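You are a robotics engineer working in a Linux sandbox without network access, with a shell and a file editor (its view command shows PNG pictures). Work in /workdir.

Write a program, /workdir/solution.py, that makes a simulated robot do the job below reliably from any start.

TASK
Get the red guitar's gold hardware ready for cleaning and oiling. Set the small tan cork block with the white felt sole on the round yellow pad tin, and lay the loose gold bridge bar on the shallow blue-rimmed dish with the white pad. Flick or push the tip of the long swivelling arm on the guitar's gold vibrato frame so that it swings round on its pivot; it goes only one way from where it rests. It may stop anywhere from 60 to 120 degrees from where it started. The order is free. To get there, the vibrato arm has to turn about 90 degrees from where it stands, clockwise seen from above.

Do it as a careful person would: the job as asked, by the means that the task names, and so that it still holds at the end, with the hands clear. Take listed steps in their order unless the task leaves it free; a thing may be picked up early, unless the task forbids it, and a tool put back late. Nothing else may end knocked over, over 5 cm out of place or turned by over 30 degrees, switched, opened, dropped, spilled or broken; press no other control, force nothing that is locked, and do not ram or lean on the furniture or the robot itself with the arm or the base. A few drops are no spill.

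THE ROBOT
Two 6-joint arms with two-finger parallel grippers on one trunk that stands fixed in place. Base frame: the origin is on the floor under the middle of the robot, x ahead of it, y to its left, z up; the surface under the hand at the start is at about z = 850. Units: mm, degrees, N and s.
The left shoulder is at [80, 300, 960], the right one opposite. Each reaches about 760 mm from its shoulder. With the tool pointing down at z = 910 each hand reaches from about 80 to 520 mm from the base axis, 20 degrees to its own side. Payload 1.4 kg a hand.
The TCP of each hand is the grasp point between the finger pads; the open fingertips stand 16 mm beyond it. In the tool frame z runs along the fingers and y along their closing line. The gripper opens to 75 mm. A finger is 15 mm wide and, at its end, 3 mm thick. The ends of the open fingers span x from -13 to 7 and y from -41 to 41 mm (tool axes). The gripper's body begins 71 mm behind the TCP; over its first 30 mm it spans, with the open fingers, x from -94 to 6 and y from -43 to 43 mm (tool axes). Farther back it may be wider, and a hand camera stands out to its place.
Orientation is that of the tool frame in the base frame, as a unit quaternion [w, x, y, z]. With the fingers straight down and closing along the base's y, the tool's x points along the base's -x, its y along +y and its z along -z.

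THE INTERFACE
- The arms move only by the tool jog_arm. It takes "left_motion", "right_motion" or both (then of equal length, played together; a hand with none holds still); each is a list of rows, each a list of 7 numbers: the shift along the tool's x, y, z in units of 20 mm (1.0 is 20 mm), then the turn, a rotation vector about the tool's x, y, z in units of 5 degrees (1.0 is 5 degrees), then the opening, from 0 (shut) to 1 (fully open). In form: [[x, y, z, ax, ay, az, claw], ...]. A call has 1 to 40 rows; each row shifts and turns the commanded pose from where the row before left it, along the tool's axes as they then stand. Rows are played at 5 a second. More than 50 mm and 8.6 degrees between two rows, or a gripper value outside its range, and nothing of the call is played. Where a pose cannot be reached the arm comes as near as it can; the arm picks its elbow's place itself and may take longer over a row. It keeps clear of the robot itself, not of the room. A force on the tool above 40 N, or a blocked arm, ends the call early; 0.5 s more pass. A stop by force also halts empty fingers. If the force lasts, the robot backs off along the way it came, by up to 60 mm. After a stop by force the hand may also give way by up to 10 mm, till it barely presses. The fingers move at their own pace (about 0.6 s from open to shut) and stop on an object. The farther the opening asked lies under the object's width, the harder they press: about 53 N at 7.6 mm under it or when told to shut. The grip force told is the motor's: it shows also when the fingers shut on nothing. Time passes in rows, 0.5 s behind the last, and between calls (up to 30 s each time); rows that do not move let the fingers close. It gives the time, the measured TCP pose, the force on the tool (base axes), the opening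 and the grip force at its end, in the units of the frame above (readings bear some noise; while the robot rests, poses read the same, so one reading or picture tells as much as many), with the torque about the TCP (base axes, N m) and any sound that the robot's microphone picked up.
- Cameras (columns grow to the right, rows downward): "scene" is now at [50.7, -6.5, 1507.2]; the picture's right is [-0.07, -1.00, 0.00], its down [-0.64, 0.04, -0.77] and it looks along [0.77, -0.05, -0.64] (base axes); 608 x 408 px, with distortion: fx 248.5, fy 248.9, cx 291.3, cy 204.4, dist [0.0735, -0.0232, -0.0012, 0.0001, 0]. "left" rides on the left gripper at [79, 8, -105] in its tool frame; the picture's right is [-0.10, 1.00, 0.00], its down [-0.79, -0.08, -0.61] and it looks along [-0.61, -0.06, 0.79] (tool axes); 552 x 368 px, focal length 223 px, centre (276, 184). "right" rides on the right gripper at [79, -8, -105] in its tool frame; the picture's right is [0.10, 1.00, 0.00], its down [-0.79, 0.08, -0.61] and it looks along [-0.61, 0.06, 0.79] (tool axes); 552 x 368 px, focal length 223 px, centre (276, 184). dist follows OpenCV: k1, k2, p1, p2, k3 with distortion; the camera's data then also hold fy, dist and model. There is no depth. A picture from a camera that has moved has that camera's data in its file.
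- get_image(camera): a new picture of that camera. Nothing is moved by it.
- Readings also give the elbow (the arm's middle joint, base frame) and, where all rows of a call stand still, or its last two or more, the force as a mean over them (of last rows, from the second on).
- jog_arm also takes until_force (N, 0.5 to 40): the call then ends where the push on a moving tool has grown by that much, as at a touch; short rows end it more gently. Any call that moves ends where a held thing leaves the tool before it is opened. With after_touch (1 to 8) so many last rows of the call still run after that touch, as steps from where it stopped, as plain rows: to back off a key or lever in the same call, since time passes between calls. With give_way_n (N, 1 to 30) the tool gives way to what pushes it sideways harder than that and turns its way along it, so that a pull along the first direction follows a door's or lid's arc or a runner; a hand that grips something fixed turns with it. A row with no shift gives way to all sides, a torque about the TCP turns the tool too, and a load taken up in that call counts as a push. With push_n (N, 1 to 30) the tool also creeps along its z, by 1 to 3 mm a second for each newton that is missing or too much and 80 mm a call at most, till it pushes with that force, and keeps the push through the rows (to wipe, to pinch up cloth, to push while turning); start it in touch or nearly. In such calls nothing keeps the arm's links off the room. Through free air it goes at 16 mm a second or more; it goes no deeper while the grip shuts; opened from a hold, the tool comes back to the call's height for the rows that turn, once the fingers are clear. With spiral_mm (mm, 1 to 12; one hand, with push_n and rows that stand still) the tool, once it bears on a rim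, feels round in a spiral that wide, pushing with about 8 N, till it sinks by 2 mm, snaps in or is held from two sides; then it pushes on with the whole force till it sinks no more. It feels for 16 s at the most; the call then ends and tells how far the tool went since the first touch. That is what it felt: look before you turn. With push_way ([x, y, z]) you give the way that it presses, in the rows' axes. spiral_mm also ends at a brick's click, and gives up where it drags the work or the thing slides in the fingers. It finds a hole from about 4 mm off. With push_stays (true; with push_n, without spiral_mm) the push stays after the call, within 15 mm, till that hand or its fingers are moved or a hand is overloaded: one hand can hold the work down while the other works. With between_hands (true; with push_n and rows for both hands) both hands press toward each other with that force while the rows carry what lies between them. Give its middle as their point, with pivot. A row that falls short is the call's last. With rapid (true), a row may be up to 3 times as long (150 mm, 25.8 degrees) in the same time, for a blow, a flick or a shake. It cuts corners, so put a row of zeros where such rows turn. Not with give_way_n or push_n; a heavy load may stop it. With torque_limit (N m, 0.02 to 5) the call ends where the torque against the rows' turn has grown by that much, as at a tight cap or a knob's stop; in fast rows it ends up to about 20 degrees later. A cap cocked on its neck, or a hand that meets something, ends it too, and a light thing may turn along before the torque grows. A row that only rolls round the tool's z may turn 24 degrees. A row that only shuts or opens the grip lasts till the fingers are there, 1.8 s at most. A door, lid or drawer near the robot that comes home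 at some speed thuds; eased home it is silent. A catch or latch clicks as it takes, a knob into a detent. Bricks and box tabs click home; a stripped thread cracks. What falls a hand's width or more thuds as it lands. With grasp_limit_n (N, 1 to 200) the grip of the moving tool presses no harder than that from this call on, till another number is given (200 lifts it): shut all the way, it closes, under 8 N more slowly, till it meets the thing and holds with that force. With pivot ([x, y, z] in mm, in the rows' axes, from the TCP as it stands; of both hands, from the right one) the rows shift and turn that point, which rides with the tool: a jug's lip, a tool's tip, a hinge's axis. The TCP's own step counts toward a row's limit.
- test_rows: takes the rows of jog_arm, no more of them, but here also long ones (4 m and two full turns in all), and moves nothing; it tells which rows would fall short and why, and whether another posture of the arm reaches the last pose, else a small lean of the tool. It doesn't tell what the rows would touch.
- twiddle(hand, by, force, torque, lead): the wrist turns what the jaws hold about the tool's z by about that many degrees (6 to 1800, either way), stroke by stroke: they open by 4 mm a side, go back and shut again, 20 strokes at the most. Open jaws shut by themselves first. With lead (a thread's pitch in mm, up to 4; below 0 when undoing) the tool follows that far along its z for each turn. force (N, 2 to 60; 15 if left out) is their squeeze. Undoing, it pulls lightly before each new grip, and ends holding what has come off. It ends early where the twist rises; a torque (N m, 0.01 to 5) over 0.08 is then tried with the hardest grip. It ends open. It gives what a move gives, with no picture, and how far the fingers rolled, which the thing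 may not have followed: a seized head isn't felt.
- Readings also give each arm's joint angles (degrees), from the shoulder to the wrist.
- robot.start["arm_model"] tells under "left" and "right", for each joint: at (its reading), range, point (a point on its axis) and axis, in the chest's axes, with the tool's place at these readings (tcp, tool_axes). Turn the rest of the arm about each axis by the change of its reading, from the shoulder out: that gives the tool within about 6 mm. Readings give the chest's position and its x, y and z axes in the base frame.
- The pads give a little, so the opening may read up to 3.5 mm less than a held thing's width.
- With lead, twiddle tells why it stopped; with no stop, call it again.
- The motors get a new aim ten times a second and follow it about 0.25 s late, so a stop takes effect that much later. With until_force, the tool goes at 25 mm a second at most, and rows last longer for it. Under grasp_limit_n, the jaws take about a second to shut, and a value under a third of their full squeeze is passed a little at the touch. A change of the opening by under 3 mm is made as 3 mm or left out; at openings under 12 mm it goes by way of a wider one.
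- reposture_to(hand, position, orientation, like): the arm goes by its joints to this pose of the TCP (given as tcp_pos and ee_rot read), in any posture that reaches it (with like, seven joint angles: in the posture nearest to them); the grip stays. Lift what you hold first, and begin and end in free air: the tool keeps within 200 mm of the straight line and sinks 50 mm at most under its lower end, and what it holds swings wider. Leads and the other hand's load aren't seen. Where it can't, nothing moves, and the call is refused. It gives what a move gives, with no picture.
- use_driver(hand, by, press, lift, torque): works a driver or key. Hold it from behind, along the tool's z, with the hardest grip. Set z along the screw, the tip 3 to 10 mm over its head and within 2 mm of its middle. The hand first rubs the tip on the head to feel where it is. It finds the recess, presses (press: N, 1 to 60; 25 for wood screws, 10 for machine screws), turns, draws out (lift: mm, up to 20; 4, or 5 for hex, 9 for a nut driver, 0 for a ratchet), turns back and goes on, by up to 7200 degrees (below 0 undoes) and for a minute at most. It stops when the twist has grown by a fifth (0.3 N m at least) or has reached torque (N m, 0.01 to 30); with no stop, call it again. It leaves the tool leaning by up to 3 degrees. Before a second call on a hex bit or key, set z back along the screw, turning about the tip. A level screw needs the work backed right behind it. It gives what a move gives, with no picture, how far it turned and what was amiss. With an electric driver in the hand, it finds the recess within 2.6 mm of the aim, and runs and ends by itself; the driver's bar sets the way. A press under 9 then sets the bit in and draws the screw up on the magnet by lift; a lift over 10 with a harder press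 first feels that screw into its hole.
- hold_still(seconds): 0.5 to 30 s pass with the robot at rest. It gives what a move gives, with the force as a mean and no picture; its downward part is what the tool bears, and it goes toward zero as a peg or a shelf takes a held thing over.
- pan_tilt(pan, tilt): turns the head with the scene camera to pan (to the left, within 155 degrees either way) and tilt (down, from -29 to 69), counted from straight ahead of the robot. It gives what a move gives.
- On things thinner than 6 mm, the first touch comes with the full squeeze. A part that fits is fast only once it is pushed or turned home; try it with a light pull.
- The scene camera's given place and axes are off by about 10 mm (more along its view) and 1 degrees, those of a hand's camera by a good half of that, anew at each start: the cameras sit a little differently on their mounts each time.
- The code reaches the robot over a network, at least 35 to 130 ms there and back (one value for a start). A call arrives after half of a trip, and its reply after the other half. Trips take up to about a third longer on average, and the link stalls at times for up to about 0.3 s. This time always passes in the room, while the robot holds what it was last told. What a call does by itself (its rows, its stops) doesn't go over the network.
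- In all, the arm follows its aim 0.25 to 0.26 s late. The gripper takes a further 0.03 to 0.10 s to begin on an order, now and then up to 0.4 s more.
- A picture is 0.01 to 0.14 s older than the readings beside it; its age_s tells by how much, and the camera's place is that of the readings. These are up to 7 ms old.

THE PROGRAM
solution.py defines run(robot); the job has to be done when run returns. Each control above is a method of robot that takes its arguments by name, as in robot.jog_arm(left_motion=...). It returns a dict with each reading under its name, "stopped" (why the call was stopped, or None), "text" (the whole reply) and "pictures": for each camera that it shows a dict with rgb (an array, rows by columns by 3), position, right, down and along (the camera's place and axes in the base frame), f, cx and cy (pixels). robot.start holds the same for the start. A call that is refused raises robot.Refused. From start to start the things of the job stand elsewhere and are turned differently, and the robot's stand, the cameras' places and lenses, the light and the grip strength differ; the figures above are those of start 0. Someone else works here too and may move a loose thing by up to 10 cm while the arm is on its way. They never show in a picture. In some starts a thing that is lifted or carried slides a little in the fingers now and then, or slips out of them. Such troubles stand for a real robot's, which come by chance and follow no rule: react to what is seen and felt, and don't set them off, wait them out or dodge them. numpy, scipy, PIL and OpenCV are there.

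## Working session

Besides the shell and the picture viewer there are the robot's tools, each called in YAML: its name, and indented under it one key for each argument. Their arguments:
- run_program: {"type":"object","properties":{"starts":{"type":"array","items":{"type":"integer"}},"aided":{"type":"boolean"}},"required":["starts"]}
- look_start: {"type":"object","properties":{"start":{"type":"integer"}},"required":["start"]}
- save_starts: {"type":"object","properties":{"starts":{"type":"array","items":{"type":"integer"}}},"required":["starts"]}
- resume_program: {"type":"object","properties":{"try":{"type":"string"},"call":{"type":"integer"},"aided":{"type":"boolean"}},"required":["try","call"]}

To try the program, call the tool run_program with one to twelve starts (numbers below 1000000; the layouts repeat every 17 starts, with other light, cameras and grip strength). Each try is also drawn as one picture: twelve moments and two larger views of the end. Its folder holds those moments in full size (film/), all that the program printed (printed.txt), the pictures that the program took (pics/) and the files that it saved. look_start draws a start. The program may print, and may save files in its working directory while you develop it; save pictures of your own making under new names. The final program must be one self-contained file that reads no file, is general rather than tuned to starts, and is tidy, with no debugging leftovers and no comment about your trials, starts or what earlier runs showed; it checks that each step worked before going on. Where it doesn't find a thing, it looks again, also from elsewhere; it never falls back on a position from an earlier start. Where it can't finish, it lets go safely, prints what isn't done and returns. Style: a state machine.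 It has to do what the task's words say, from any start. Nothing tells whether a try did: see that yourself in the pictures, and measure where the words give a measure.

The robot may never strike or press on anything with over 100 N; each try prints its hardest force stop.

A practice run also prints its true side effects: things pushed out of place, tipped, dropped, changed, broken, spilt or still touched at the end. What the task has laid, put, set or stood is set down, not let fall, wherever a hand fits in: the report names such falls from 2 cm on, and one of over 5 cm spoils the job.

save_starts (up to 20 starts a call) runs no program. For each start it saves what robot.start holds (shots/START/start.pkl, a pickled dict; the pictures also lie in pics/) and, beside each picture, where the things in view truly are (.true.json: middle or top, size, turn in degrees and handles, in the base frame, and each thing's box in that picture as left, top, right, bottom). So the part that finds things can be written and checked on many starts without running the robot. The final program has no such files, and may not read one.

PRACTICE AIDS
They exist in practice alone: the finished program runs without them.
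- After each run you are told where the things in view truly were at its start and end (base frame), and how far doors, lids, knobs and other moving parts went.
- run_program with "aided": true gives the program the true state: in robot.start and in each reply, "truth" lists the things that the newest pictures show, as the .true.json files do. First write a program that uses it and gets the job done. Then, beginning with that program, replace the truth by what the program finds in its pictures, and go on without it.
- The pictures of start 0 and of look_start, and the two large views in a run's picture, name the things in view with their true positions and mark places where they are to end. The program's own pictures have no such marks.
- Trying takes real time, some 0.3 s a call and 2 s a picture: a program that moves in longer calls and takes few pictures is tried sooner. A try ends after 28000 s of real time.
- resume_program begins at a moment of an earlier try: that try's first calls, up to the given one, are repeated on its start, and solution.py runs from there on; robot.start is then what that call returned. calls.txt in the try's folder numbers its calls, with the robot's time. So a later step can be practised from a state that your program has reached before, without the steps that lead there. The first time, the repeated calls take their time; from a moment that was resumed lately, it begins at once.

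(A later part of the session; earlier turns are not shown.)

View /workdir/tmp/a.png

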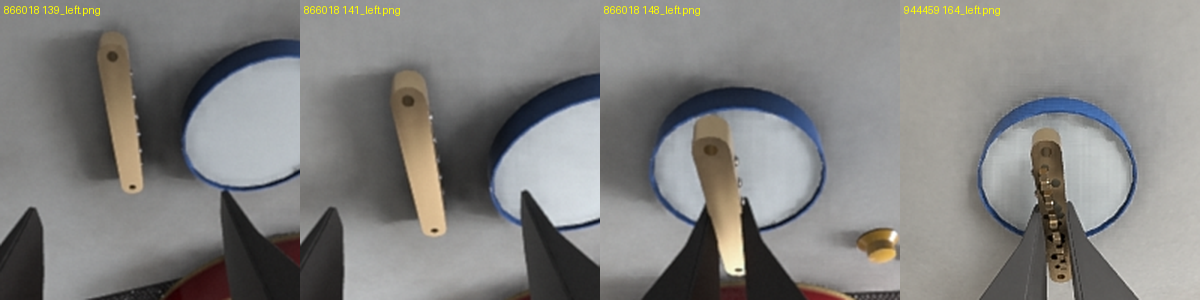

